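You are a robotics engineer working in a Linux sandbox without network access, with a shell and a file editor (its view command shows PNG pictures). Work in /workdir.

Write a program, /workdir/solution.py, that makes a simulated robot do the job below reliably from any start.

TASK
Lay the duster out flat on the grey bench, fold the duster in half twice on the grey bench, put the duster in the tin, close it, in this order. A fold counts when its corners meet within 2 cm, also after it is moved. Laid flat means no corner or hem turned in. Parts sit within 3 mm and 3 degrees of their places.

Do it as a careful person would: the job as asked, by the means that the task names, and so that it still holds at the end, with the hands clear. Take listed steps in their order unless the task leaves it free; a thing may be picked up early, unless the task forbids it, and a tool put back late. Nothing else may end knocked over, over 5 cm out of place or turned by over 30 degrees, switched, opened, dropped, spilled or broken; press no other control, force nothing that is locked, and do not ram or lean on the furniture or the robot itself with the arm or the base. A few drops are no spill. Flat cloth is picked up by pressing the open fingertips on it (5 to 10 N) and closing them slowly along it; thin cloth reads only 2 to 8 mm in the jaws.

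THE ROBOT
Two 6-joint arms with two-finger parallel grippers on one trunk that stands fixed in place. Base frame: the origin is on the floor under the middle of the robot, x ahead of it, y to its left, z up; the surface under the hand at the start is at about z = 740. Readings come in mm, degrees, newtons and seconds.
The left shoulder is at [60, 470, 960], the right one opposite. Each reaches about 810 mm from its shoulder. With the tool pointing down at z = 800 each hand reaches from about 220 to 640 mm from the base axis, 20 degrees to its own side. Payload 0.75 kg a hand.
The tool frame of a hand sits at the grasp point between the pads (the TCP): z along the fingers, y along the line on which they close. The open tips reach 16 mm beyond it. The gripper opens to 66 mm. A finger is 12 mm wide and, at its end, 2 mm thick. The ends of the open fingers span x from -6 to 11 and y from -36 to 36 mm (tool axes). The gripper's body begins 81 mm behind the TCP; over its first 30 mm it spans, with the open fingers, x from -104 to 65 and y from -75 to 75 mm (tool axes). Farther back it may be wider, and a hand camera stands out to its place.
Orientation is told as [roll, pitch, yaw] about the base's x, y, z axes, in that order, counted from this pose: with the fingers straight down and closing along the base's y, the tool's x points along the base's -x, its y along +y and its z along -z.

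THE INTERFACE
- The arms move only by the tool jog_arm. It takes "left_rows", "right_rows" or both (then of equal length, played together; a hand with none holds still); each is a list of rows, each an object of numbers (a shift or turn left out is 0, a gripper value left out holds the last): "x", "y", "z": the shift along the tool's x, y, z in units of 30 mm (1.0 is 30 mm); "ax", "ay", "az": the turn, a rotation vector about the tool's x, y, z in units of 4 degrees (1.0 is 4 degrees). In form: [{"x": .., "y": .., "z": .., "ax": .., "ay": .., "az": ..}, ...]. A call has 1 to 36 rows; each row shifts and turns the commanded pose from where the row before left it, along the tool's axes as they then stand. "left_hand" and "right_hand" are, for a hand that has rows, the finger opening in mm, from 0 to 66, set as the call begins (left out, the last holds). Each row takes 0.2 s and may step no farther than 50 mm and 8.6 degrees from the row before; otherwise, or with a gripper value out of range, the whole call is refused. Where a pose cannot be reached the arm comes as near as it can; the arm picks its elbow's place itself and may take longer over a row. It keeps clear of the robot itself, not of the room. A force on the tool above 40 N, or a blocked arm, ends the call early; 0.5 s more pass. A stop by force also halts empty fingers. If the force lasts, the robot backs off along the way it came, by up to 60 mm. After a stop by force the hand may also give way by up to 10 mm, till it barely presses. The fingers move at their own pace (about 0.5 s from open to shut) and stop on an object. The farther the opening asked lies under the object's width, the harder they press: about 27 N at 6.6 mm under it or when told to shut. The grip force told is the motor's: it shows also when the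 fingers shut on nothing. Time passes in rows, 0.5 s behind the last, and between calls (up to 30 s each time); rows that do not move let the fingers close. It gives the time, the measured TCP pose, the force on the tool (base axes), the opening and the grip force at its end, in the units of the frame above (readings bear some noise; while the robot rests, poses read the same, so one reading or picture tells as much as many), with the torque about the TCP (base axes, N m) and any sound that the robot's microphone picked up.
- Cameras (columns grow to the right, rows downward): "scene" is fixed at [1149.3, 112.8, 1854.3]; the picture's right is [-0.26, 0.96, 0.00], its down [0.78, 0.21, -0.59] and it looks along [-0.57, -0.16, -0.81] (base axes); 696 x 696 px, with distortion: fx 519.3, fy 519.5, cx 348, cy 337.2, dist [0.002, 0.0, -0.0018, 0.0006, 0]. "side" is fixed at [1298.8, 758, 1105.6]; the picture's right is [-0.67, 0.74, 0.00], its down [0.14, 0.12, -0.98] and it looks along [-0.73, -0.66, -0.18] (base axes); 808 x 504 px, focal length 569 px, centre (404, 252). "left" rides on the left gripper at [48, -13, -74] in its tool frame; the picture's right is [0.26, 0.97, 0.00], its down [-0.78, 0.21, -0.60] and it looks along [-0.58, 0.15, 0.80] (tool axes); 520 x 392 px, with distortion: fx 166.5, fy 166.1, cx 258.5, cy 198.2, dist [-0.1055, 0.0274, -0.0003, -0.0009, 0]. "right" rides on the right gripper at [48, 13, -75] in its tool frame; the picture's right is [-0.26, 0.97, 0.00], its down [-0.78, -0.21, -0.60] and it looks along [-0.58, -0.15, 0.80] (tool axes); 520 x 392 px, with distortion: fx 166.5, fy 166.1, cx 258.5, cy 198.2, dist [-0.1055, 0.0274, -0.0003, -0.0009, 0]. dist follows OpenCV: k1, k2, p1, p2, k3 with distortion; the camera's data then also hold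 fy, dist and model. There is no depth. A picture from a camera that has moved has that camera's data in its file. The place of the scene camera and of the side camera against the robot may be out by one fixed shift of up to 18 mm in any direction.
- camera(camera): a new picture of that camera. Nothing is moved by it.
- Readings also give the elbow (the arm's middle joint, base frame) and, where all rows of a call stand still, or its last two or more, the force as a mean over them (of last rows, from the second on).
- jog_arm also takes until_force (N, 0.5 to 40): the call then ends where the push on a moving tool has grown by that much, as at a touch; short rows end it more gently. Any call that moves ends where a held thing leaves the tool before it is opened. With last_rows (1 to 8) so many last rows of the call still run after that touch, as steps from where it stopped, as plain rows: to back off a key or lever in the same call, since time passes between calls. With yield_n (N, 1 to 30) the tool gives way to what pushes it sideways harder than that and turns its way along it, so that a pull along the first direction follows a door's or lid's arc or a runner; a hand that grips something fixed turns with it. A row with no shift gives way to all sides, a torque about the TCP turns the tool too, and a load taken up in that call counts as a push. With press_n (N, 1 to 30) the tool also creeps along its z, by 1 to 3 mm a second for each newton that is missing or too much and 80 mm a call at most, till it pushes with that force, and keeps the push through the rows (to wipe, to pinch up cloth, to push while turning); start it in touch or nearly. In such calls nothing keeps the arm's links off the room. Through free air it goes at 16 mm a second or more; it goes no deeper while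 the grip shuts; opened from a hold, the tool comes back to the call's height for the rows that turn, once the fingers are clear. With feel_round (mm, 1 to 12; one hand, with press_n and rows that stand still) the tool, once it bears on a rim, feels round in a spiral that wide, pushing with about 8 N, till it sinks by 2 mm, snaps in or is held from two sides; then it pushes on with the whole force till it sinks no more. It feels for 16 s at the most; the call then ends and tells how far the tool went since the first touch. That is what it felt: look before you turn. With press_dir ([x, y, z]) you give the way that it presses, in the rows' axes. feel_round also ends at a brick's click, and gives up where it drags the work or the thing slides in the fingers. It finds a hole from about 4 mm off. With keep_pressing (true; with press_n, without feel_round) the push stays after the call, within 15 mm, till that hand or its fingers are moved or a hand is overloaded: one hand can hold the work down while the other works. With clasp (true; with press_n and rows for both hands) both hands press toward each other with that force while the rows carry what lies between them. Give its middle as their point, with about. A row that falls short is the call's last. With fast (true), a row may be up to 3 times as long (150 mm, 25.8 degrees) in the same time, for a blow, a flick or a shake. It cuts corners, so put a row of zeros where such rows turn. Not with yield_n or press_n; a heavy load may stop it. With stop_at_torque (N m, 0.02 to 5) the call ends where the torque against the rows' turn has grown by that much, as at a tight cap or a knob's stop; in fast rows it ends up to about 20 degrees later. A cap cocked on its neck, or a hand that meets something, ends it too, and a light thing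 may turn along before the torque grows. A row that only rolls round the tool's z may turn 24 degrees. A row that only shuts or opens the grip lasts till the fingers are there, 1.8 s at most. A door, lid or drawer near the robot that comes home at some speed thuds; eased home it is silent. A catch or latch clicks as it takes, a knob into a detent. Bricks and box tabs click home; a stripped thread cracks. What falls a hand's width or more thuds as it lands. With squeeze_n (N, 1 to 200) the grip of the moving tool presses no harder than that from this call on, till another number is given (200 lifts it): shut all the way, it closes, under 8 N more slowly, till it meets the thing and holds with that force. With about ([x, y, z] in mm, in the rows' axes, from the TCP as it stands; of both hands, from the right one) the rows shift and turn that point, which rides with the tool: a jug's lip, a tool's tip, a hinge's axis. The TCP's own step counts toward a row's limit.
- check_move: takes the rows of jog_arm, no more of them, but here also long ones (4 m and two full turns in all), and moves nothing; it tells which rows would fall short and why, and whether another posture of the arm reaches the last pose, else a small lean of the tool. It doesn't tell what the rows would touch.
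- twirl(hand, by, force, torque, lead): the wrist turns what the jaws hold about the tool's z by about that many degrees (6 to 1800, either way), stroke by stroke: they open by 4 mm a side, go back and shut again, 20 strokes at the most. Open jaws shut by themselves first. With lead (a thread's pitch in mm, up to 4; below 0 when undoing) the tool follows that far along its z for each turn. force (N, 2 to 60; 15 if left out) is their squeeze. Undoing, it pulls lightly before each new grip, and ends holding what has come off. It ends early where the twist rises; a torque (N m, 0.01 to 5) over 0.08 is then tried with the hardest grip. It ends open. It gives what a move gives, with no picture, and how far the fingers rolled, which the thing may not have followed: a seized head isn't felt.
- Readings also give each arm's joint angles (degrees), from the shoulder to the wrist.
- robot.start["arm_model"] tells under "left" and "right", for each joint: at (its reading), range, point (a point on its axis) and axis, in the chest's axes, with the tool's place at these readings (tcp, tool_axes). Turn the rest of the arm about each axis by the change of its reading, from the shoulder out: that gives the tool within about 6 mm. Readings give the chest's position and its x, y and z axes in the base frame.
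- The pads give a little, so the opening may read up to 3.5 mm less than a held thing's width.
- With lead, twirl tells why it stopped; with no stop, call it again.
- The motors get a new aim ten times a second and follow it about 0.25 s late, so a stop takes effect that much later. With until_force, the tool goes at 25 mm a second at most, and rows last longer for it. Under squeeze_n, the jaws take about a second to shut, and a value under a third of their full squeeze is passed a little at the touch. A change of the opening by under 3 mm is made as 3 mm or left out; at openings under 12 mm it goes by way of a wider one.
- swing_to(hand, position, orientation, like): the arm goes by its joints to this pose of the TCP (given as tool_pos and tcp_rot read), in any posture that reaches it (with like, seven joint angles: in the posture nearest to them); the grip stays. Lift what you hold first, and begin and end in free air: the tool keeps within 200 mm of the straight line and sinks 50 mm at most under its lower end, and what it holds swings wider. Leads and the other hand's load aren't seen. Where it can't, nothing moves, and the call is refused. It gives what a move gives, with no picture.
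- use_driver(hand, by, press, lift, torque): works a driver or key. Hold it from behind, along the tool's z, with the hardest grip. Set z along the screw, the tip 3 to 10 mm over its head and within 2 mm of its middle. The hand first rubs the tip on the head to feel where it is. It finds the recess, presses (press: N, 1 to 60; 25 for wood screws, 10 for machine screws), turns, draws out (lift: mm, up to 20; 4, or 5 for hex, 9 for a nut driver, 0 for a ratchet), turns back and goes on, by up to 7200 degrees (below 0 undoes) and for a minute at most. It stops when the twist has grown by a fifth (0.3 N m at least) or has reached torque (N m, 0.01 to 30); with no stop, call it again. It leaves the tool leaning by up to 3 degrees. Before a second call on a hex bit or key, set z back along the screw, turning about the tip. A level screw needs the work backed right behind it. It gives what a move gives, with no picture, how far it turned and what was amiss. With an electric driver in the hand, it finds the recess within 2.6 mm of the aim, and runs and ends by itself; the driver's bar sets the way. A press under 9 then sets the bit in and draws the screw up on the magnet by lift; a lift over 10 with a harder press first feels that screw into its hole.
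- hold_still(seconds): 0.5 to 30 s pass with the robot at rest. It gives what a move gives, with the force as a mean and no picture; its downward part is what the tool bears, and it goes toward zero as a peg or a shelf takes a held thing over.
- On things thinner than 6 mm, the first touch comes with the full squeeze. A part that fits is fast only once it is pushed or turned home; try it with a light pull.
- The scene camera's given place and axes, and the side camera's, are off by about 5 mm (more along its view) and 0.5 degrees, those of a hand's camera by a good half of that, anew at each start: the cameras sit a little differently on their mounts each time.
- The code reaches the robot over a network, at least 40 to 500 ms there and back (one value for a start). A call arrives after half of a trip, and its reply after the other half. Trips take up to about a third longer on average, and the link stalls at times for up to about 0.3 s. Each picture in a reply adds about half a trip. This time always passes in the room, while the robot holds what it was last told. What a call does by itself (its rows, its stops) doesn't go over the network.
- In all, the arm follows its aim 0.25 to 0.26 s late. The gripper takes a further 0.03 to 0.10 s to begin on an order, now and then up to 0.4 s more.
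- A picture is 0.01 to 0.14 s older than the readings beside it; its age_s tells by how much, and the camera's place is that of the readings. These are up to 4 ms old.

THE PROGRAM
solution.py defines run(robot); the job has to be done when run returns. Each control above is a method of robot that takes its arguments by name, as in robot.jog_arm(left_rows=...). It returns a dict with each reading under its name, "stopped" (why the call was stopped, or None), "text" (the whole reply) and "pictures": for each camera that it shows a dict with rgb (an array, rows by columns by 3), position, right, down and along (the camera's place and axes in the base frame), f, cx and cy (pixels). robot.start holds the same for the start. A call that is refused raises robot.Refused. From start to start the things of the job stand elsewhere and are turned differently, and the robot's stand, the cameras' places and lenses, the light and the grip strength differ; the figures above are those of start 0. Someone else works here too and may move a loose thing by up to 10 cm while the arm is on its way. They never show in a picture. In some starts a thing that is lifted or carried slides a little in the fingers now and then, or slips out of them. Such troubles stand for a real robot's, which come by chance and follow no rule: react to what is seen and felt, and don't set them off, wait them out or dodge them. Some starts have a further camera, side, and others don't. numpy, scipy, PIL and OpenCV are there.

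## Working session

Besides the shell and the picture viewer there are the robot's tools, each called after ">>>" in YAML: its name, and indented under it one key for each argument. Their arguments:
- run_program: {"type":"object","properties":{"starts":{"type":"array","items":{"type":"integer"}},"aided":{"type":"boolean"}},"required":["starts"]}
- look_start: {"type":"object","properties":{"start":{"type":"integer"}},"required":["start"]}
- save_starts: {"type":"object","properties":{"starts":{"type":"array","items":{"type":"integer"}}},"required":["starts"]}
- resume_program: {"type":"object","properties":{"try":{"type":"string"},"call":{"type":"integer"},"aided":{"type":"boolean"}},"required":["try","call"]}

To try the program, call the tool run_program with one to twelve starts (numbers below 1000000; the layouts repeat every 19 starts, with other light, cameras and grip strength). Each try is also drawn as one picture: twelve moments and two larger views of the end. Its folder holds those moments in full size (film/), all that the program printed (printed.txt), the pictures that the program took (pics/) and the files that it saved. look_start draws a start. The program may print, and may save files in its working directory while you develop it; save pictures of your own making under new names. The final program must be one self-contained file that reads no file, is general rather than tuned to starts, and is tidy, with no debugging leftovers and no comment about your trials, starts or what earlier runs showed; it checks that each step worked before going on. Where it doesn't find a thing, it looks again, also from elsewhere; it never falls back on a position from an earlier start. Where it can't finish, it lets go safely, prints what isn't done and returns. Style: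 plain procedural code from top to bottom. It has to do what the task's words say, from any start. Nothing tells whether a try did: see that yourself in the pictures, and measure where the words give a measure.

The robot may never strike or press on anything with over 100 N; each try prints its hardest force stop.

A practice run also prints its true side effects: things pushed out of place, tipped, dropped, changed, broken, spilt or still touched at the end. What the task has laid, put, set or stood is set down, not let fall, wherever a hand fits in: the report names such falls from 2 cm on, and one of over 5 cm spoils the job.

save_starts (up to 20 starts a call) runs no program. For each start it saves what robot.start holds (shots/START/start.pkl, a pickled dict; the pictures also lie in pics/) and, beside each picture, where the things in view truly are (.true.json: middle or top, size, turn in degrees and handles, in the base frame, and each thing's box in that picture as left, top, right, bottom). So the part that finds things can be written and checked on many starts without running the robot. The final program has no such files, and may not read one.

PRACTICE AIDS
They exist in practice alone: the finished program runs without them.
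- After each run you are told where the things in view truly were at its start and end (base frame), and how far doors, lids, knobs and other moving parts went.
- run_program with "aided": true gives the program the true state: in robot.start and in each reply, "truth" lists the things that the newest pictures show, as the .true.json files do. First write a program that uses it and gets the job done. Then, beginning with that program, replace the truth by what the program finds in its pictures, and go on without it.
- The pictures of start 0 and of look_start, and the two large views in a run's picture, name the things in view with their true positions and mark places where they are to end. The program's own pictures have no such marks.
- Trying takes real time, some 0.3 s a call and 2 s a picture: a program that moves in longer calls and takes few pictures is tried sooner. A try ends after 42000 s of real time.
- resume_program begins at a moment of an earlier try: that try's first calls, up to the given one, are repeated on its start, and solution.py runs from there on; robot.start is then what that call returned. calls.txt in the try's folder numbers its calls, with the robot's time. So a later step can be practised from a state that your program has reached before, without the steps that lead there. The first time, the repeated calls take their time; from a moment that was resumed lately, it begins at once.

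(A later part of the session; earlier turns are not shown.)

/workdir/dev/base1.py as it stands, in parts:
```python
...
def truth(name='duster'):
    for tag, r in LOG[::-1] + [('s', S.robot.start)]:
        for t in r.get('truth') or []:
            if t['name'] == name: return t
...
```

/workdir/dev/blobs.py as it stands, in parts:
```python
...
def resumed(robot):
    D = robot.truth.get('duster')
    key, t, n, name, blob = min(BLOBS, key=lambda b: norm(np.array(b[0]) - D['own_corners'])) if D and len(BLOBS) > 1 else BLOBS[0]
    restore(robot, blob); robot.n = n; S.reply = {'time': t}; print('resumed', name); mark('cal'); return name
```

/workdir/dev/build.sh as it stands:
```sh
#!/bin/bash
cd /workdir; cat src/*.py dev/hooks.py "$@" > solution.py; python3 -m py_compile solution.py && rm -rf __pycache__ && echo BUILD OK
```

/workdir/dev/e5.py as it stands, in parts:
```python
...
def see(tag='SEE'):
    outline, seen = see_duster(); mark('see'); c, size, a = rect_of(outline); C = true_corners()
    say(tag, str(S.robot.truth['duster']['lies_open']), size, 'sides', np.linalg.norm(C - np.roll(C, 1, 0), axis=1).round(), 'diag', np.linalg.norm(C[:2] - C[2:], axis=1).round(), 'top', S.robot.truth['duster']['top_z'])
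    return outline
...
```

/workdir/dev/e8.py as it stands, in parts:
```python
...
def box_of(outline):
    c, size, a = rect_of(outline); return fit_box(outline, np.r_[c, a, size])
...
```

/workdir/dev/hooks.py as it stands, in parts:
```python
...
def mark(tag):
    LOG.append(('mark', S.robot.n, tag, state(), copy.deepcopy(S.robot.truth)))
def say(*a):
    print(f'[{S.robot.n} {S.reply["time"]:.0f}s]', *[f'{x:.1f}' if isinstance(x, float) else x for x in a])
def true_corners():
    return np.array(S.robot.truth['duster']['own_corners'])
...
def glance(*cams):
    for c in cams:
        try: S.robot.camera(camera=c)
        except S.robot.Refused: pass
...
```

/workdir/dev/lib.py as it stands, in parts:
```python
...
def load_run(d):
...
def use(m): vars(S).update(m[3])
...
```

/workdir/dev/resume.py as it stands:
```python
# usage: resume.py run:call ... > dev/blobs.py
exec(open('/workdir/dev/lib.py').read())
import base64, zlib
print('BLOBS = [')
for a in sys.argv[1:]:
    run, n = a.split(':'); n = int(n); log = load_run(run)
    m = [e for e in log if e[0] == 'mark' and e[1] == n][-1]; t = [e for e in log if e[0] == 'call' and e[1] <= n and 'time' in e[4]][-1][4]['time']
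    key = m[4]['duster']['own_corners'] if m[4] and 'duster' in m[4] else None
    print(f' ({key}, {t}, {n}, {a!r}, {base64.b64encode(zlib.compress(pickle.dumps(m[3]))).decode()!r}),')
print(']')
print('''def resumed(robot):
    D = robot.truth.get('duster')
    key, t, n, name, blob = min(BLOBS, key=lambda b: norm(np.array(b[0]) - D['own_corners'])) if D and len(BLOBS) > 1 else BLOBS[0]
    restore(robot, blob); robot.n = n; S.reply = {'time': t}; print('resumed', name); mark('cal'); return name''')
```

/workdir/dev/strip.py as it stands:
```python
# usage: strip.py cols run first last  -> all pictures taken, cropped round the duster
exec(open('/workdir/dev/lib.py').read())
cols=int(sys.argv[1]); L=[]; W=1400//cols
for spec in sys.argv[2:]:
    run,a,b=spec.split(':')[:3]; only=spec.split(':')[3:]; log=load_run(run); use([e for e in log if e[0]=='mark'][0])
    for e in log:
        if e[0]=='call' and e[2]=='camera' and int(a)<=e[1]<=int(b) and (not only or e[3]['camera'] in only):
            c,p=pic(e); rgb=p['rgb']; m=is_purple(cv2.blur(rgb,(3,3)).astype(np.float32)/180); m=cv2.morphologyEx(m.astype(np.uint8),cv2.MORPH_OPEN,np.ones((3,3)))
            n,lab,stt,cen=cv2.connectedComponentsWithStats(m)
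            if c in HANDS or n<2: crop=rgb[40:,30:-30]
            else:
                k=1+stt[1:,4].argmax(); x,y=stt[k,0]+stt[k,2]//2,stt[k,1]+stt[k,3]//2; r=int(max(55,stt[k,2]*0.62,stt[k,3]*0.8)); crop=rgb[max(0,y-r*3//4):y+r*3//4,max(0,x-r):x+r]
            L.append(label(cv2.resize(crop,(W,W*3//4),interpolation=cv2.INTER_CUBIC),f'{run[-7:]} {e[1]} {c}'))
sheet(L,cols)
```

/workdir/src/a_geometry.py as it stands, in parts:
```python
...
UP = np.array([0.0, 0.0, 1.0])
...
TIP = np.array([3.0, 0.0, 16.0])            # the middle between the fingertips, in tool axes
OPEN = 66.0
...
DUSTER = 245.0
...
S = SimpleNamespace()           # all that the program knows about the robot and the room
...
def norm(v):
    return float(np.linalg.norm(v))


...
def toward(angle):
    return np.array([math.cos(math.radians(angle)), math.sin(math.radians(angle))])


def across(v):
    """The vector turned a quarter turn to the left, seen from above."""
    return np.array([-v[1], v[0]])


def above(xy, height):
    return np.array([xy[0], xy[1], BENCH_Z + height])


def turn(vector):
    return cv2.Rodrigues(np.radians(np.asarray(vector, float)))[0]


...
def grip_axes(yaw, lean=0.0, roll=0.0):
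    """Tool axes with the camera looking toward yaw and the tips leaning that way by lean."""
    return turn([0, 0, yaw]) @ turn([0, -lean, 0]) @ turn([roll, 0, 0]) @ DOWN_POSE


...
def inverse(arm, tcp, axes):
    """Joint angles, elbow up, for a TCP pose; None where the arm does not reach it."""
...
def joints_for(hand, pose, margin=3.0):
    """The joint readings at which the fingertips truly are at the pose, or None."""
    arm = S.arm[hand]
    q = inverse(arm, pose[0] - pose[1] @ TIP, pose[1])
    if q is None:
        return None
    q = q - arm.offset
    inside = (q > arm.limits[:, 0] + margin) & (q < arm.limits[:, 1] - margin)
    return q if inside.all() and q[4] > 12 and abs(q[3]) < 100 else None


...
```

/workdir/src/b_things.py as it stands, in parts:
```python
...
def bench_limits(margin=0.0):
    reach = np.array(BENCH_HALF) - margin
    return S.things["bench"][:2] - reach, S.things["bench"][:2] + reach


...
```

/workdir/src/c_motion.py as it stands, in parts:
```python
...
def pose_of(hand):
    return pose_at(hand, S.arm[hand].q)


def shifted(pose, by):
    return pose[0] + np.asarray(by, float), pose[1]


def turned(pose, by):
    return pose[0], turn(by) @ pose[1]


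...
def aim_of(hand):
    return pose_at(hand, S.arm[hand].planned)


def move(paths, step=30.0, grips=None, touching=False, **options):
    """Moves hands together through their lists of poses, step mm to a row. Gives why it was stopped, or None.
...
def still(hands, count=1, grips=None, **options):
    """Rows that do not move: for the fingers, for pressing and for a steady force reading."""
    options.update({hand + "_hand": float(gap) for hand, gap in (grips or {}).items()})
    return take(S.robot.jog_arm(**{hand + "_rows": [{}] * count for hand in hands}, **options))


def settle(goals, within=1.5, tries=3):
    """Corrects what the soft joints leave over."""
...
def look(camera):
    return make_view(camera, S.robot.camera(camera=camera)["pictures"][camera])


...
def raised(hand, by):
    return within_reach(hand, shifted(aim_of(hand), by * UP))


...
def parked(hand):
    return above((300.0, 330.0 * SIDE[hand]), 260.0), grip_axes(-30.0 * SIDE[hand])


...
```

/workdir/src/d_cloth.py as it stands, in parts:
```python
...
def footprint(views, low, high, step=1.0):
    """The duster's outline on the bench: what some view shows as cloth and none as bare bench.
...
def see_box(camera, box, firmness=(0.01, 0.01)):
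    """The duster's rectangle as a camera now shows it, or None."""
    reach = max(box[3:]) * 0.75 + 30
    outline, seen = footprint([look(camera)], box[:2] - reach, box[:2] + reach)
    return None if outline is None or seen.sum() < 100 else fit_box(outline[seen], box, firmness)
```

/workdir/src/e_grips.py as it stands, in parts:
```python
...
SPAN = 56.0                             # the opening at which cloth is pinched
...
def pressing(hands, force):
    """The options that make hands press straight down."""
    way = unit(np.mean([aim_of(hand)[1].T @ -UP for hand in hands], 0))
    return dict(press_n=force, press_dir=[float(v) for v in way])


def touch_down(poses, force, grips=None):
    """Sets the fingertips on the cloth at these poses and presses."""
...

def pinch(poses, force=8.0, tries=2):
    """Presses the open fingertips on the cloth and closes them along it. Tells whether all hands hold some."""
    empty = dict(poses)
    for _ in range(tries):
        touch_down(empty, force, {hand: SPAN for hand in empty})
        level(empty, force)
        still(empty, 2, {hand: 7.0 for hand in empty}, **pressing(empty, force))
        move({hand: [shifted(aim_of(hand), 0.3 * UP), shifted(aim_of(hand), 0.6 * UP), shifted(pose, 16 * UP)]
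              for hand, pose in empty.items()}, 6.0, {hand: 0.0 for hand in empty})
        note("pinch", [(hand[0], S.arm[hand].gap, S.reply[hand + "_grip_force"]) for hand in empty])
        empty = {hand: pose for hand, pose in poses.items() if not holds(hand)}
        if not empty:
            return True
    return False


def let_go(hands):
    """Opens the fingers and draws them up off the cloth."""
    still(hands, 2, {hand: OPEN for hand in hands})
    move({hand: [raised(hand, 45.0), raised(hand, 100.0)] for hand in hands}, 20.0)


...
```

```bash
cd /workdir; python3 dev/resume.py 016_start13:185 > dev/blobs.py; cat > dev/e9.py <<'E'
def corners(tag):
    C = true_corners(); D = np.linalg.norm(C[:, None] - C[None], axis=2)
    say(tag, C.astype(int).ravel(), 'pairs', D[[0, 2, 0, 1], [1, 3, 3, 2]].round(), 'max', D.max().round(), 'top', S.robot.truth['duster']['top_z'])
def lay(poses, way, most=40.0):
    axis = np.r_[across(way), 0.0]
    at = lambda p, s, z, r: turned((above(p[0][:2] + s * way, z), p[1]), axis * r * most)
    move({h: [at(p, 30, 100, 0.25), at(p, 115, 32, 0.9), at(p, 135, 11, 1)] for h, p in poses.items()}, 14.0); glance('side')
    still(poses, 3, {h: 16.0 for h in poses}); glance('side')
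    move({h: [at(p, 175, 14, 1), at(p, 185, 70, 0.7)] for h, p in poses.items()}, 12.0)
def body(robot):
    resumed(robot); box = box_of(footprint([look('scene')], *bench_limits())[0]); h = 'left'
    move({h: (above(box[:2] - [30, 0], 120), grip_axes(box[2], 0))}, 40.0, {h: OPEN})
    box = see_box(h, np.r_[box[:4], DUSTER]); say(box); u = toward(box[2]); S.x = box; mark('seen')
    pose = above(box[:2] - u * (box[3] / 2 - 3), 0), grip_axes(box[2], 0)
    pinch({h: pose}, 9.0, 1); glance('side'); corners('got'); mark('got')
    move({h: shifted(pose, np.r_[u * 3, 60])}, 12.0); glance('side', h); corners('60')
    move({h: shifted(pose, np.r_[u * 3, 30])}, 12.0); glance('side'); corners('30')
    still([h], 3, {h: OPEN}); move({h: shifted(pose, np.r_[u * 30, 110])}, 20.0); glance('side', h); corners('free'); mark('free')
    pose = above(box[:2], 0), pose[1]
    pinch({h: pose}, 6.0, 1); glance('side'); corners('got2'); mark('got2')
    move({h: shifted(pose, 60 * UP)}, 12.0); glance('side')
    pose = shifted(pose, [0, -40, 112]); move({h: [shifted(pose, [0, 40, 0]), pose]}, 12.0); glance('side'); corners('hang')
    lay({h: pose}, across(u)); glance('side'); see('F2'); corners('F2')
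E
dev/build.sh dev/blobs.py dev/e5.py dev/e8.py dev/e9.py
```

```text
BUILD OK
```

>>> resume_program:
  try: "016_start13"
  call: 185
  aided: true

```text
start 13: the program ran to its end; ended at 309 s after 39 calls; force stops 0; side effects: none; picture: runs/025_start13/film.png
truly, at the start (base frame, mm): duster middle [273.0, -1.0, 755.0], its own corners [[196.0, 92.0, 754.0], [280.0, 30.0, 741.0], [334.0, -120.0, 741.0], [377.0, 8.0, 741.0]], 39% lying open; grey bench top [480.0, 10.0, 740.0], turned -90.0 degrees; box top [281.0, -322.0, 744.0], turned -177.0 degrees; tin middle [281.0, -322.0, 762.0], turned -177.0 degrees; blue lid middle [282.0, 264.0, 757.0], turned -85.0 degrees
truly, at the end (base frame, mm): duster middle [323.0, 193.0, 747.0], its own corners [[383.0, 169.0, 741.0], [380.0, 162.0, 741.0], [375.0, 159.0, 742.0], [370.0, 150.0, 743.0]], 18% lying open; grey bench top [480.0, 10.0, 740.0], turned -90.0 degrees; box top [281.0, -322.0, 744.0], turned -177.0 degrees; tin middle [281.0, -322.0, 762.0], turned -177.0 degrees; blue lid middle [277.0, 424.0, 757.0], turned -85.0 degrees
resumed 016_start13:185
[188 264s] [330.7  38.3   1.6 122.4 243.5]
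[194 275s] pinch [('l', 2.5, 25.2)]
[195 275s] got [380 162 741 381 161 741 390 -70 741 389 -70 743] pairs [  1.   2. 232. 231.] max 232.0 top 767.0
[198 277s] 60 [374 148 741 375 147 741 384 -43 741 384 -43 742] pairs [  1.   1. 191. 190.] max 191.0 top 815.0
[200 279s] 30 [371 148 741 372 147 741 384 -47 741 384 -47 743] pairs [  1.   2. 195. 194.] max 195.0 top 795.0
[204 282s] free [371 149 741 372 147 741 384 -47 741 383 -47 743] pairs [  2.   2. 196. 194.] max 196.0 top 791.0
[211 293s] pinch [('l', 10.8, 19.8)]
[212 293s] got2 [383 130 741 384 127 741 387 -18 741 386 -19 742] pairs [  3.   2. 149. 145.] max 149.0 top 783.0
[216 298s] hang [387  39 772 394  21 770 386  -5 787 389  -8 793] pairs [19.  7. 52. 32.] max 52.0 top 896.0
[224 308s] F2 0.18 [149.2  71.9] sides [23.  8.  6. 10.] diag [13. 16.] top 769.0
[224 308s] F2 [383 169 741 380 162 741 375 159 742 370 150 743] pairs [ 8. 10. 23.  6.] max 23.0 top 769.0
wall 369
```

```bash
cd /workdir; python3 dev/strip.py 5 025_start13:189:300
```

```text
(no output)
```

View /workdir/pics/m.png

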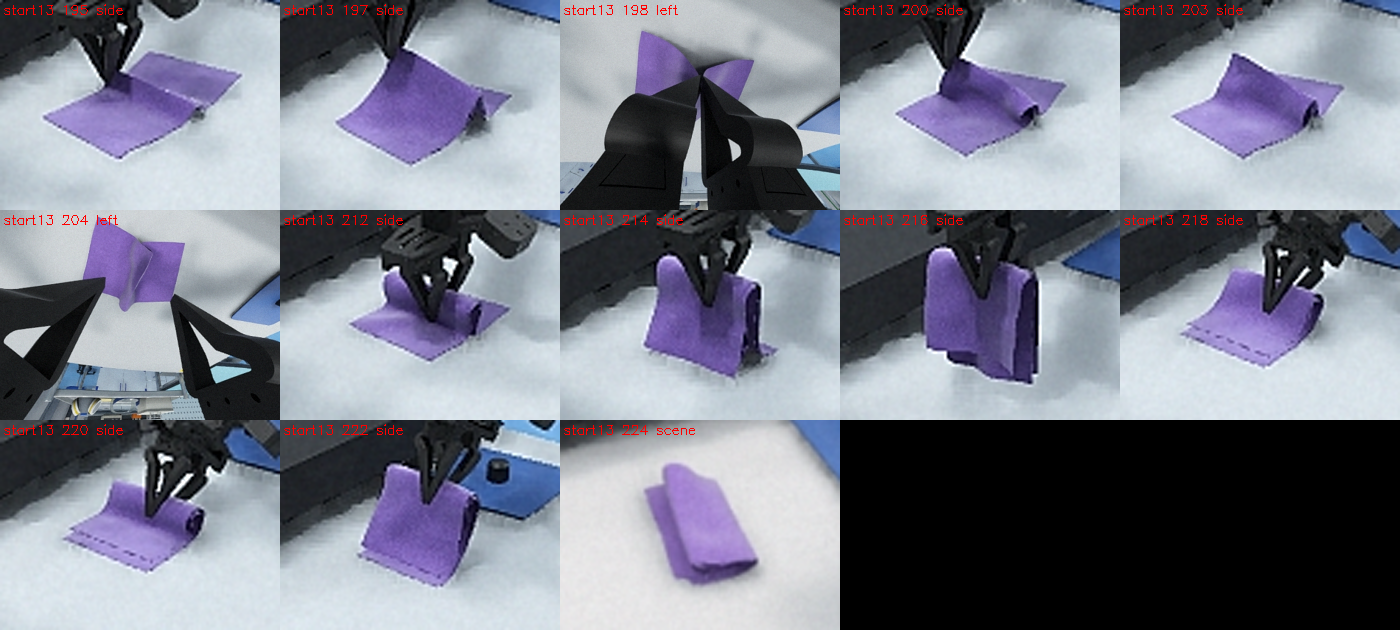

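```bash
cd /workdir; python3 dev/resume.py 025_start13:195 > dev/blobs.py; cat > dev/e9.py <<'E'
def corners(tag):
    C = true_corners(); D = np.linalg.norm(C[:, None] - C[None], axis=2)
    say(tag, C.astype(int).ravel(), 'pairs', D[[0, 2, 0, 1], [1, 3, 3, 2]].round(), 'max', D.max().round(), 'top', S.robot.truth['duster']['top_z'])
def lay(poses, way, most=40.0):
    axis = np.r_[across(way), 0.0]
    at = lambda p, s, z, r: turned((above(p[0][:2] + s * way, z), p[1]), axis * r * most)
    move({h: [at(p, 30, 100, 0.25), at(p, 115, 32, 0.9), at(p, 135, 11, 1)] for h, p in poses.items()}, 14.0); glance('side'); corners('down'); mark('down')
    move({h: [at(p, 121, 23, 1)] for h, p in poses.items()}, 7.0, {h: 44.0 for h in poses}); glance('side')
    move({h: [at(p, 165, 27, 1)] for h, p in poses.items()}, 10.0); glance('side')
    move({h: [at(p, 185, 80, 0.7)] for h, p in poses.items()}, 20.0)
def body(robot):
    resumed(robot); box = S.x; h = 'left'; u = toward(box[2])
    pose = above(box[:2] - u * (box[3] / 2 - 3), 0), grip_axes(box[2], 0)
    move({h: shifted(pose, np.r_[u * 5, 65])}, 12.0); glance('side'); corners('65'); say(pose_of(h)[0])
    still([h], 3, {h: OPEN}); glance('side', h); corners('free'); mark('free')
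    pose = above(box[:2], 33), pose[1]
    move({h: [shifted(pose, 25 * UP), pose]}, 15.0); glance('side', h); say(pose_of(h)[0])
    still([h], 3, {h: 0.0}); glance('side'); corners('got2'); mark('got2'); say(S.arm[h].gap)
    pose = above(box[:2] + [0, -40], 112), pose[1]; move({h: [shifted(pose, [0, 40, 0]), pose]}, 12.0); glance('side'); corners('hang'); mark('hang')
    lay({h: pose}, across(u)); glance('side'); see('F2'); corners('F2')
E
dev/build.sh dev/blobs.py dev/e5.py dev/e8.py dev/e9.py
```

```text
BUILD OK
```

>>> resume_program:
  try: "025_start13"
  call: 195
  aided: true

```text
start 13: the program ran to its end; ended at 299 s after 22 calls; force stops 0; side effects: none; picture: runs/026_start13/film.png
truly, at the start (base frame, mm): duster middle [273.0, -1.0, 755.0], its own corners [[196.0, 92.0, 754.0], [280.0, 30.0, 741.0], [334.0, -120.0, 741.0], [377.0, 8.0, 741.0]], 39% lying open; grey bench top [480.0, 10.0, 740.0], turned -90.0 degrees; box top [281.0, -322.0, 744.0], turned -177.0 degrees; tin middle [281.0, -322.0, 762.0], turned -177.0 degrees; blue lid middle [282.0, 264.0, 757.0], turned -85.0 degrees
truly, at the end (base frame, mm): duster middle [321.0, 85.0, 749.0], its own corners [[374.0, 96.0, 741.0], [361.0, 86.0, 741.0], [375.0, 27.0, 741.0], [374.0, 28.0, 743.0]], 25% lying open; grey bench top [480.0, 10.0, 740.0], turned -90.0 degrees; box top [281.0, -322.0, 744.0], turned -177.0 degrees; tin middle [281.0, -322.0, 762.0], turned -177.0 degrees; blue lid middle [277.0, 424.0, 757.0], turned -85.0 degrees
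resumed 025_start13:195
[197 277s] 65 [373 146 741 374 145 741 384 -42 741 384 -42 742] pairs [  1.   1. 188. 187.] max 188.0 top 819.0
[197 277s] [274.3  40.  800.2]
[200 279s] free [373 147 741 374 145 741 384 -42 741 384 -43 742] pairs [  2.   1. 190. 187.] max 190.0 top 792.0
[203 282s] [334.2  36.9 777.8]
[205 284s] got2 [373 146 741 374 145 741 384 -42 741 384 -43 742] pairs [  1.   1. 189. 187.] max 189.0 top 792.0
[205 284s] 2.5
[207 287s] hang [383  46 743 378  49 741 382  11 741 383   9 741] pairs [ 6.  2. 37. 38.] max 40.0 top 864.0
[209 290s] down [375  96 743 361  87 741 374  29 742 373  31 746] pairs [17.  5. 65. 59.] max 67.0 top 775.0
[217 298s] F2 0.25 [136.4 110.7] sides [68. 16. 61.  2.] diag [69. 59.] top 767.0
[217 298s] F2 [374  96 741 361  86 741 375  27 741 374  28 743] pairs [16.  2. 68. 61.] max 69.0 top 767.0
wall 206
```

```bash
cd /workdir; python3 dev/strip.py 5 026_start13:196:300
```

```text
(no output)
```

View /workdir/pics/m.png

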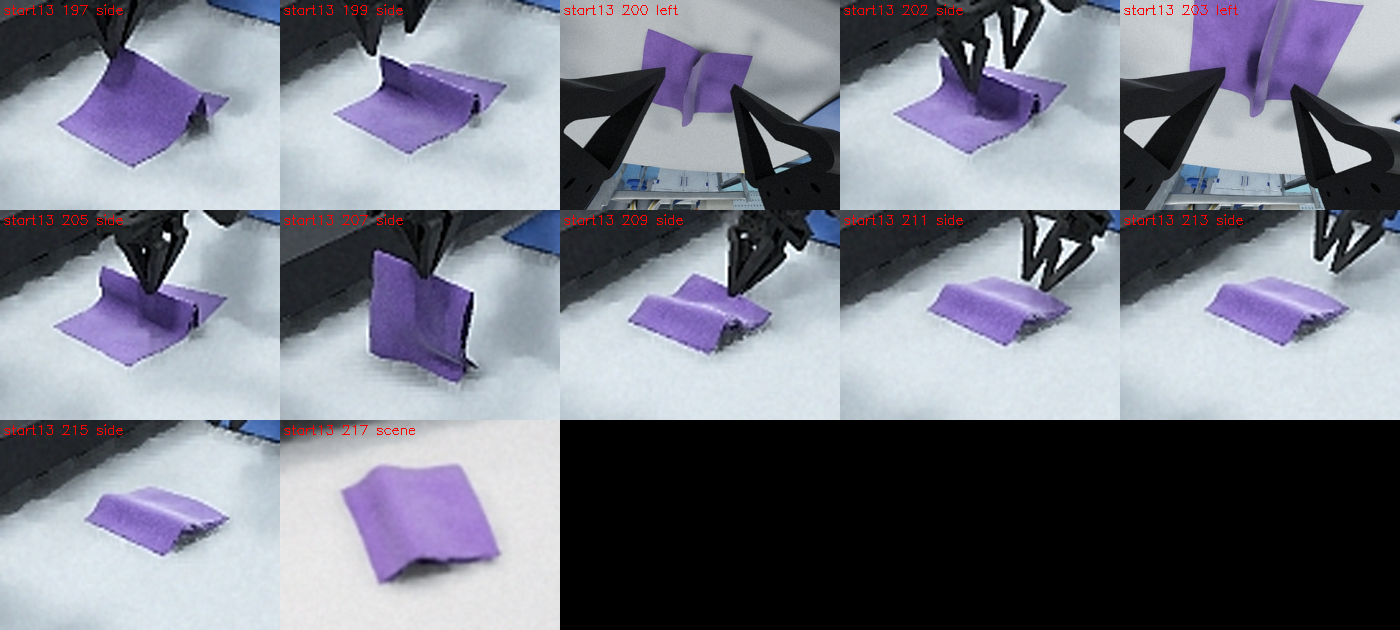

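```bash
cd /workdir; python3 dev/resume.py 026_start13:200 > dev/blobs.py; cat > dev/e9.py <<'E'
def corners(tag):
    C = true_corners(); D = np.linalg.norm(C[:, None] - C[None], axis=2)
    say(tag, C.astype(int).ravel(), 'pairs', D[[0, 2, 0, 1], [1, 3, 3, 2]].round(), 'max', D.max().round(), 'top', S.robot.truth['duster']['top_z'])
def lay(poses, way, most=40.0):
    axis = np.r_[across(way), 0.0]
    at = lambda p, s, z, r: turned((above(p[0][:2] + s * way, z), p[1]), axis * r * most)
    move({h: [at(p, 5, 125, 0.5), at(p, 25, 100, 0.6), at(p, 65, 78, 0.8)] for h, p in poses.items()}, 14.0); glance('side')
    move({h: [at(p, 115, 32, 1), at(p, 135, 11, 1)] for h, p in poses.items()}, 14.0); glance('side'); corners('down'); mark('down')
    move({h: [at(p, 121, 23, 1)] for h, p in poses.items()}, 7.0, {h: 44.0 for h in poses}); glance('side')
    move({h: [at(p, 165, 27, 1)] for h, p in poses.items()}, 10.0); glance('side')
    move({h: [at(p, 185, 80, 0.7)] for h, p in poses.items()}, 20.0)
def body(robot):
    resumed(robot); box = S.x; h = 'left'; u = toward(box[2])
    pose = above(box[:2], 17), grip_axes(box[2], 0)
    move({h: [shifted(pose, 40 * UP), pose]}, 15.0); settle({h: pose}); say(pose_of(h)[0])
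    still([h], 3, {h: 0.0}); glance('side'); corners('got2'); mark('got2'); say(S.arm[h].gap)
    pose = above(box[:2] + [0, -40], 135), pose[1]; move({h: [shifted(pose, [0, 40, 0]), pose]}, 12.0); glance('side'); corners('hang'); mark('hang')
    lay({h: pose}, across(u)); glance('side'); see('F2'); corners('F2')
E
dev/build.sh dev/blobs.py dev/e5.py dev/e8.py dev/e9.py
```

```text
BUILD OK
```

>>> resume_program:
  try: "026_start13"
  call: 200
  aided: true

```text
start 13: the program ran to its end; ended at 303 s after 20 calls; force stops 0; side effects: none; picture: runs/027_start13/film.png
truly, at the start (base frame, mm): duster middle [273.0, -1.0, 755.0], its own corners [[196.0, 92.0, 754.0], [280.0, 30.0, 741.0], [334.0, -120.0, 741.0], [377.0, 8.0, 741.0]], 39% lying open; grey bench top [480.0, 10.0, 740.0], turned -90.0 degrees; box top [281.0, -322.0, 744.0], turned -177.0 degrees; tin middle [281.0, -322.0, 762.0], turned -177.0 degrees; blue lid middle [282.0, 264.0, 757.0], turned -85.0 degrees
truly, at the end (base frame, mm): duster middle [327.0, 102.0, 743.0], its own corners [[377.0, 52.0, 741.0], [377.0, 40.0, 741.0], [380.0, 38.0, 742.0], [380.0, 42.0, 745.0]], 28% lying open; grey bench top [480.0, 10.0, 740.0], turned -90.0 degrees; box top [281.0, -322.0, 744.0], turned -177.0 degrees; tin middle [281.0, -322.0, 762.0], turned -177.0 degrees; blue lid middle [277.0, 424.0, 757.0], turned -85.0 degrees
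resumed 026_start13:200
[204 284s] [329.3  37.  755.8]
[206 286s] got2 [388 128 742 388 125 741 386 -42 741 385 -43 742] pairs [  3.   2. 171. 167.] max 171.0 top 793.0
[206 286s] 2.8
[208 290s] hang [387  29 787 384  15 780 386   2 778 387  -6 783] pairs [16.  9. 35. 13.] max 35.0 top 916.0
[212 295s] down [377  52 741 377  40 741 380  38 742 380  41 744] pairs [12.  4. 12.  4.] max 14.0 top 785.0
[220 302s] F2 0.28 [121.6 126.6] sides [11. 12.  4.  5.] diag [14.  5.] top 758.0
[220 302s] F2 [377  52 741 377  40 741 380  38 742 380  42 745] pairs [12.  5. 11.  4.] max 14.0 top 758.0
wall 173
```

```bash
cd /workdir; python3 dev/strip.py 4 027_start13:201:300
```

```text
(no output)
```

View /workdir/pics/m.png

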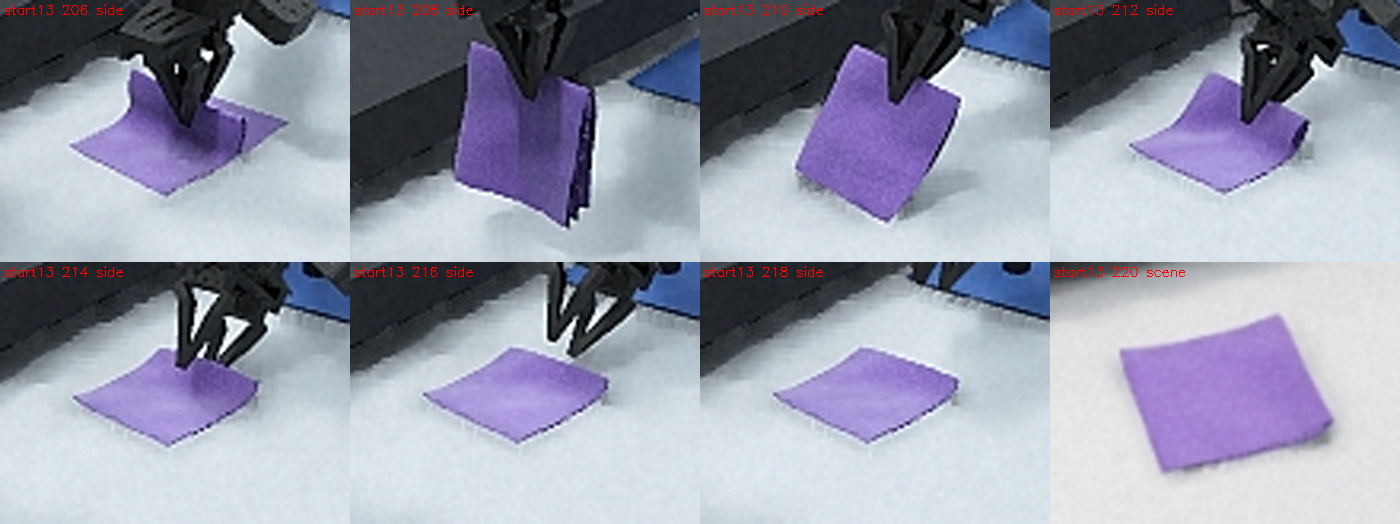

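```bash
cd /workdir; python3 - <<'E'
s=open('src/e_grips.py').read()
s=s.replace("def pinch(poses, force=8.0, tries=2):","def pinch(poses, force=8.0, tries=2, span=SPAN):").replace("touch_down(empty, force, {hand: SPAN for hand in empty})","touch_down(empty, force, {hand: span for hand in empty})")
open('src/e_grips.py','w').write(s)
s=open('dev/e9.py').read()
open('dev/e10.py','w').write(s[:s.index('def body')])
E
python3 dev/resume.py 027_start13:220 > dev/blobs.py; cat > dev/e9.py <<'E'
def body(robot):
    resumed(robot); box = box_of(footprint([look('scene')], *bench_limits())[0]); h = 'left'
    move({h: (above(box[:2] + [0, 30], 120), grip_axes(box[2] - 90, 0))}, 40.0, {h: OPEN})
    box = see_box(h, box); say(box); v = toward(box[2] + 90); S.x = box; mark('seen')
    pose = above(box[:2] + v * (box[4] / 2 - 7), 0), grip_axes(box[2] - 90, 0)
    pinch({h: pose}, 9.0, 1, 40.0); glance('side', h); corners('got'); mark('got')
    move({h: shifted(pose, np.r_[-v * 10, 70])}, 12.0); glance('side'); corners('70')
    move({h: shifted(pose, np.r_[-v * 100, 150])}, 12.0); glance('side'); corners('150'); mark('hang')
    move({h: [shifted(pose, np.r_[-v * 70, 90]), shifted(pose, np.r_[-v * 20, 30]), shifted(pose, 8 * UP)]}, 12.0); glance('side'); corners('down')
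    let_go([h]); glance('side', h); see('F3'); corners('F3')
E
dev/build.sh dev/blobs.py dev/e5.py dev/e8.py dev/e10.py dev/e9.py
```

```text
BUILD OK
```

>>> resume_program:
  try: "027_start13"
  call: 220
  aided: true

```text
start 13: the program ran to its end; ended at 332 s after 23 calls; force stops 0; side effects: none; picture: runs/028_start13/film.png
truly, at the start (base frame, mm): duster middle [273.0, -1.0, 755.0], its own corners [[196.0, 92.0, 754.0], [280.0, 30.0, 741.0], [334.0, -120.0, 741.0], [377.0, 8.0, 741.0]], 39% lying open; grey bench top [480.0, 10.0, 740.0], turned -90.0 degrees; box top [281.0, -322.0, 744.0], turned -177.0 degrees; tin middle [281.0, -322.0, 762.0], turned -177.0 degrees; blue lid middle [282.0, 264.0, 757.0], turned -85.0 degrees
truly, at the end (base frame, mm): duster middle [322.0, 101.0, 756.0], its own corners [[370.0, 141.0, 741.0], [350.0, 52.0, 740.0], [364.0, 14.0, 741.0], [345.0, 88.0, 748.0]], 25% lying open; grey bench top [480.0, 10.0, 740.0], turned -90.0 degrees; box top [281.0, -322.0, 744.0], turned -177.0 degrees; tin middle [281.0, -322.0, 762.0], turned -177.0 degrees; blue lid middle [277.0, 424.0, 757.0], turned -85.0 degrees
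resumed 027_start13:220
[223 306s] [314.6  94.3  -5.  122.3 123.8]
[229 316s] pinch [('l', 1.9, 7.9)]
[231 316s] got [417  98 741 423  72 741 427  72 743 392  92 743] pairs [27. 40. 26.  4.] max 40.0 top 773.0
[233 318s] 70 [408 127 741 419 102 741 423 103 743 366 112 744] pairs [27. 58. 45.  5.] max 58.0 top 828.0
[235 321s] 150 [337 108 770 357  51 741 377  19 741 355  31 820] pairs [67. 83. 94. 38.] max 102.0 top 910.0
[237 325s] down [376 138 741 351  49 740 365  13 741 350  78 764] pairs [92. 71. 69. 39.] max 125.0 top 782.0
[243 332s] F3 0.25 [167.5 130.8] sides [59. 91. 41. 77.] diag [127.  37.] top 785.0
[243 332s] F3 [370 141 741 350  52 740 364  14 741 345  88 748] pairs [91. 77. 59. 41.] max 127.0 top 785.0
wall 329
```

```bash
cd /workdir; python3 dev/strip.py 5 028_start13:222:300
```

```text
(no output)
```

View /workdir/pics/m.png

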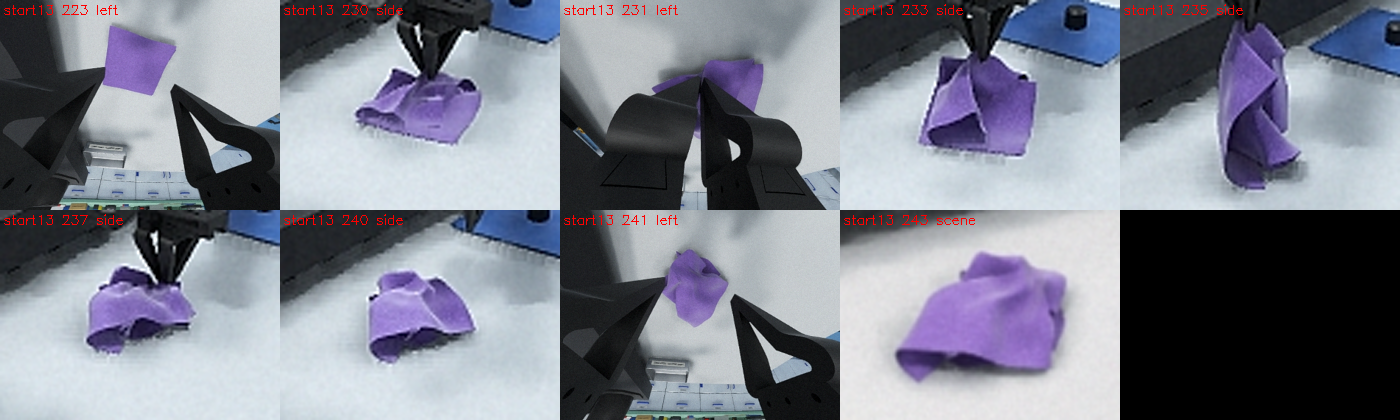

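```bash
cd /workdir; cat > dev/t20.py <<'E'
exec(open('/workdir/dev/lib.py').read())
log=load_run('027_start13'); use([e for e in log if e[0]=='mark'][0])
def show(h,xy,z,into,tilt):
    out=[]
    for s in (1,-1):
        ax=grip_axes(into-90*s,0,tilt*s); q=inverse(S.arm[h],above(xy,z)-ax@TIP,ax)
        out.append(None if q is None else q.round().astype(int))
    print(h,xy,z,into,tilt,*out)
print(S.arm['right'].limits.T)
for into in (90,105,120,135):
    for xy in ((330,110),(330,40)):
        for t in (30,60): show('right',xy,29,into,t)
for into in (90,105,120):
    show('left',(330,135),11,into,40)
show('left',(320,150),29,-90,60)
E
python3 dev/t20.py
```

```text
[[-175. -104.    2. -175. -105. -175.]
 [ 175.   70.  178.  175.  126.  175.]]
right (330, 110) 29 90 30 [60 54 63 23 39 45] [  61   53   64   23   38 -135]
right (330, 110) 29 90 60 [ 55  52  85 110  32 -42] [ 56  52  86 112  31 136]
right (330, 40) 29 90 30 [56 43 84 33 31 31] [  56   43   86   33   30 -149]
right (330, 40) 29 90 60 [ 50  46 100 116  38 -55] [ 50  45 102 118  38 124]
right (330, 110) 29 105 30 [58 58 54 29 50 28] [  58   57   57   29   49 -153]
right (330, 110) 29 105 60 [ 51  57  73  86  44 -29] [ 52  57  75  87  44 150]
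right (330, 40) 29 105 30 [54 46 78 36 42 14] [  54   45   80   36   41 -166]
right (330, 40) 29 105 60 [ 46  50  90  91  48 -42] [ 46  49  92  93  48 136]
right (330, 110) 29 120 30 [56 65 40 30 64 16] [  56   63   44   30   62 -165]
right (330, 110) 29 120 60 [ 49  66  54  71  60 -20] [ 49  65  57  71  60 158]
right (330, 40) 29 120 30 [52 51 69 35 54  2] [  52   50   71   36   53 -178]
right (330, 40) 29 120 60 [ 44  56  75  74  61 -34] [ 44  55  78  75  60 145]
right (330, 110) 29 135 30 None None
right (330, 110) 29 135 60 None [ 48  83  18  61  82 171]
right (330, 40) 29 135 30 [51 57 57 33 67 -7] [ 51  55  60  33  65 172]
right (330, 40) 29 135 60 [ 43  65  56  63  77 -28] [ 43  64  58  63  76 150]
left (330, 135) 11 90 40 [ 60  58  62 -19  96  64] [  61   58   63  -19   95 -115]
left (330, 135) 11 105 40 [ 57  62  55 -12 102  73] [  57   61   56  -12  101 -106]
left (330, 135) 11 120 40 [ 53  63  51  -5 105  83] [ 54  63  51  -4 105 -96]
left (320, 150) 29 -90 60 [ 27  36 132 110  55 104] [ 27  36 130 109  55 -75]
```

```bash
cd /workdir; sed -i 's/abs(q\[3\]) < 100/abs(q[3]) < 125/' src/a_geometry.py; cat > dev/e9.py <<'E'
def edge_pose(xy, height, into, tilt, yaw, gap=OPEN):
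    axes = turn(-np.r_[across(toward(into)), 0.0] * tilt) @ grip_axes(yaw)
    return above(xy, height) + (gap / 2 + 1) * axes[:, 1] * np.sign(axes[2, 1]), axes
def body(robot):
    resumed(robot); box = box_of(footprint([look('scene')], *bench_limits())[0]); h, o = 'left', 'right'
    into = box[2] - 90; v = toward(into); spine = box[:2] - v * box[4] / 2
    pin = above(box[:2] + v * 28, 0), grip_axes(box[2] + 90, 15)
    move({h: edge_pose(spine - v * 40, 70, into, 45, box[2]), o: shifted(pin, 60 * UP)}, 40.0, {h: OPEN, o: 0.0})
    b = see_box(h, box); say(box, b); spine = b[:2] - toward(b[2] - 90) * b[4] / 2
    touch_down({o: pin}, 4.0); still([o], 2, keep_pressing=True, **pressing([o], 4.0)); glance('side'); S.x = spine, into, box; mark('pinned')
    touch_down({h: edge_pose(spine - v * 15, 0, into, 58, box[2])}, 2.0); glance('side', h); say(pose_of(h)[0], S.arm[h].force)
    move({h: shifted(aim_of(h), np.r_[v * 25, 0])}, 5.0, touching=True, **pressing([h], 2.0)); glance('side', h); say(pose_of(h)[0], S.arm[h].force)
    move({h: shifted(aim_of(h), np.r_[v * 20, 0])}, 5.0, touching=True, **pressing([h], 2.0)); glance('side', h); say(pose_of(h)[0], S.arm[h].force); corners('in'); mark('in')
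    still([h], 3, {h: 0.0}); glance('side', h); corners('got'); say(S.arm[h].gap); mark('got')
    move({o: [raised(o, 60.0), parked(o)]}, 30.0)
    pose = above(spine + v * 110, 135), grip_axes(box[2])
    move({h: [edge_pose(spine + v * 40, 80, into, 35, box[2], 0), pose]}, 14.0); glance('side', h); corners('hang'); mark('hang')
    lay({h: pose}, -v); glance('side'); see('F3'); corners('F3')
E
dev/build.sh dev/blobs.py dev/e5.py dev/e8.py dev/e10.py dev/e9.py
```

```text
BUILD OK
```

>>> resume_program:
  try: "027_start13"
  call: 220
  aided: true

```text
start 13: the program ran to its end; ended at 347 s after 41 calls; force stops 0; side effects: none; picture: runs/029_start13/film.png
truly, at the start (base frame, mm): duster middle [273.0, -1.0, 755.0], its own corners [[196.0, 92.0, 754.0], [280.0, 30.0, 741.0], [334.0, -120.0, 741.0], [377.0, 8.0, 741.0]], 39% lying open; grey bench top [480.0, 10.0, 740.0], turned -90.0 degrees; box top [281.0, -322.0, 744.0], turned -177.0 degrees; tin middle [281.0, -322.0, 762.0], turned -177.0 degrees; blue lid middle [282.0, 264.0, 757.0], turned -85.0 degrees
truly, at the end (base frame, mm): duster middle [326.0, 155.0, 743.0], its own corners [[378.0, 107.0, 741.0], [377.0, 94.0, 742.0], [381.0, 92.0, 743.0], [379.0, 95.0, 745.0]], 27% lying open; grey bench top [480.0, 10.0, 740.0], turned -90.0 degrees; box top [281.0, -322.0, 744.0], turned -177.0 degrees; tin middle [281.0, -322.0, 762.0], turned -177.0 degrees; blue lid middle [277.0, 424.0, 757.0], turned -85.0 degrees
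resumed 027_start13:220
[223 306s] [317.  101.5  -3.6 116.7 123.5] [322.3  92.1  -4.6 124.9 120.2]
[236 320s] [327.1 149.4 769.3] [-0.1  0.7  4.1]
[239 322s] [325.8 125.6 770.3] [-1.8  2.2  0.2]
[242 324s] [328.3 108.4 769.6] [-5.1  9.   7.7]
[242 324s] in [379  55 741 378  43 742 381  41 743 382  46 745] pairs [12.  5. 10.  4.] max 14.0 top 764.0
[245 326s] got [379  55 741 378  43 742 381  41 743 381  46 745] pairs [12.  5. 10.  4.] max 14.0 top 792.0
[245 326s] 2.5
[249 334s] hang [384  72 793 383  58 784 380  35 782 380  31 789] pairs [17.  8. 41. 23.] max 41.0 top 911.0
[253 339s] down [378 107 741 377  95 742 381  92 743 380  95 744] pairs [12.  3. 13.  5.] max 15.0 top 785.0
[261 346s] F3 0.27 [120.  125.4] sides [13. 13.  5.  4.] diag [15.  4.] top 759.0
[261 346s] F3 [378 107 741 377  94 742 381  92 743 379  95 745] pairs [13.  4. 13.  5.] max 15.0 top 759.0
wall 505
```

```bash
cd /workdir; python3 dev/strip.py 5 029_start13:222:300
```

```text
(no output)
```

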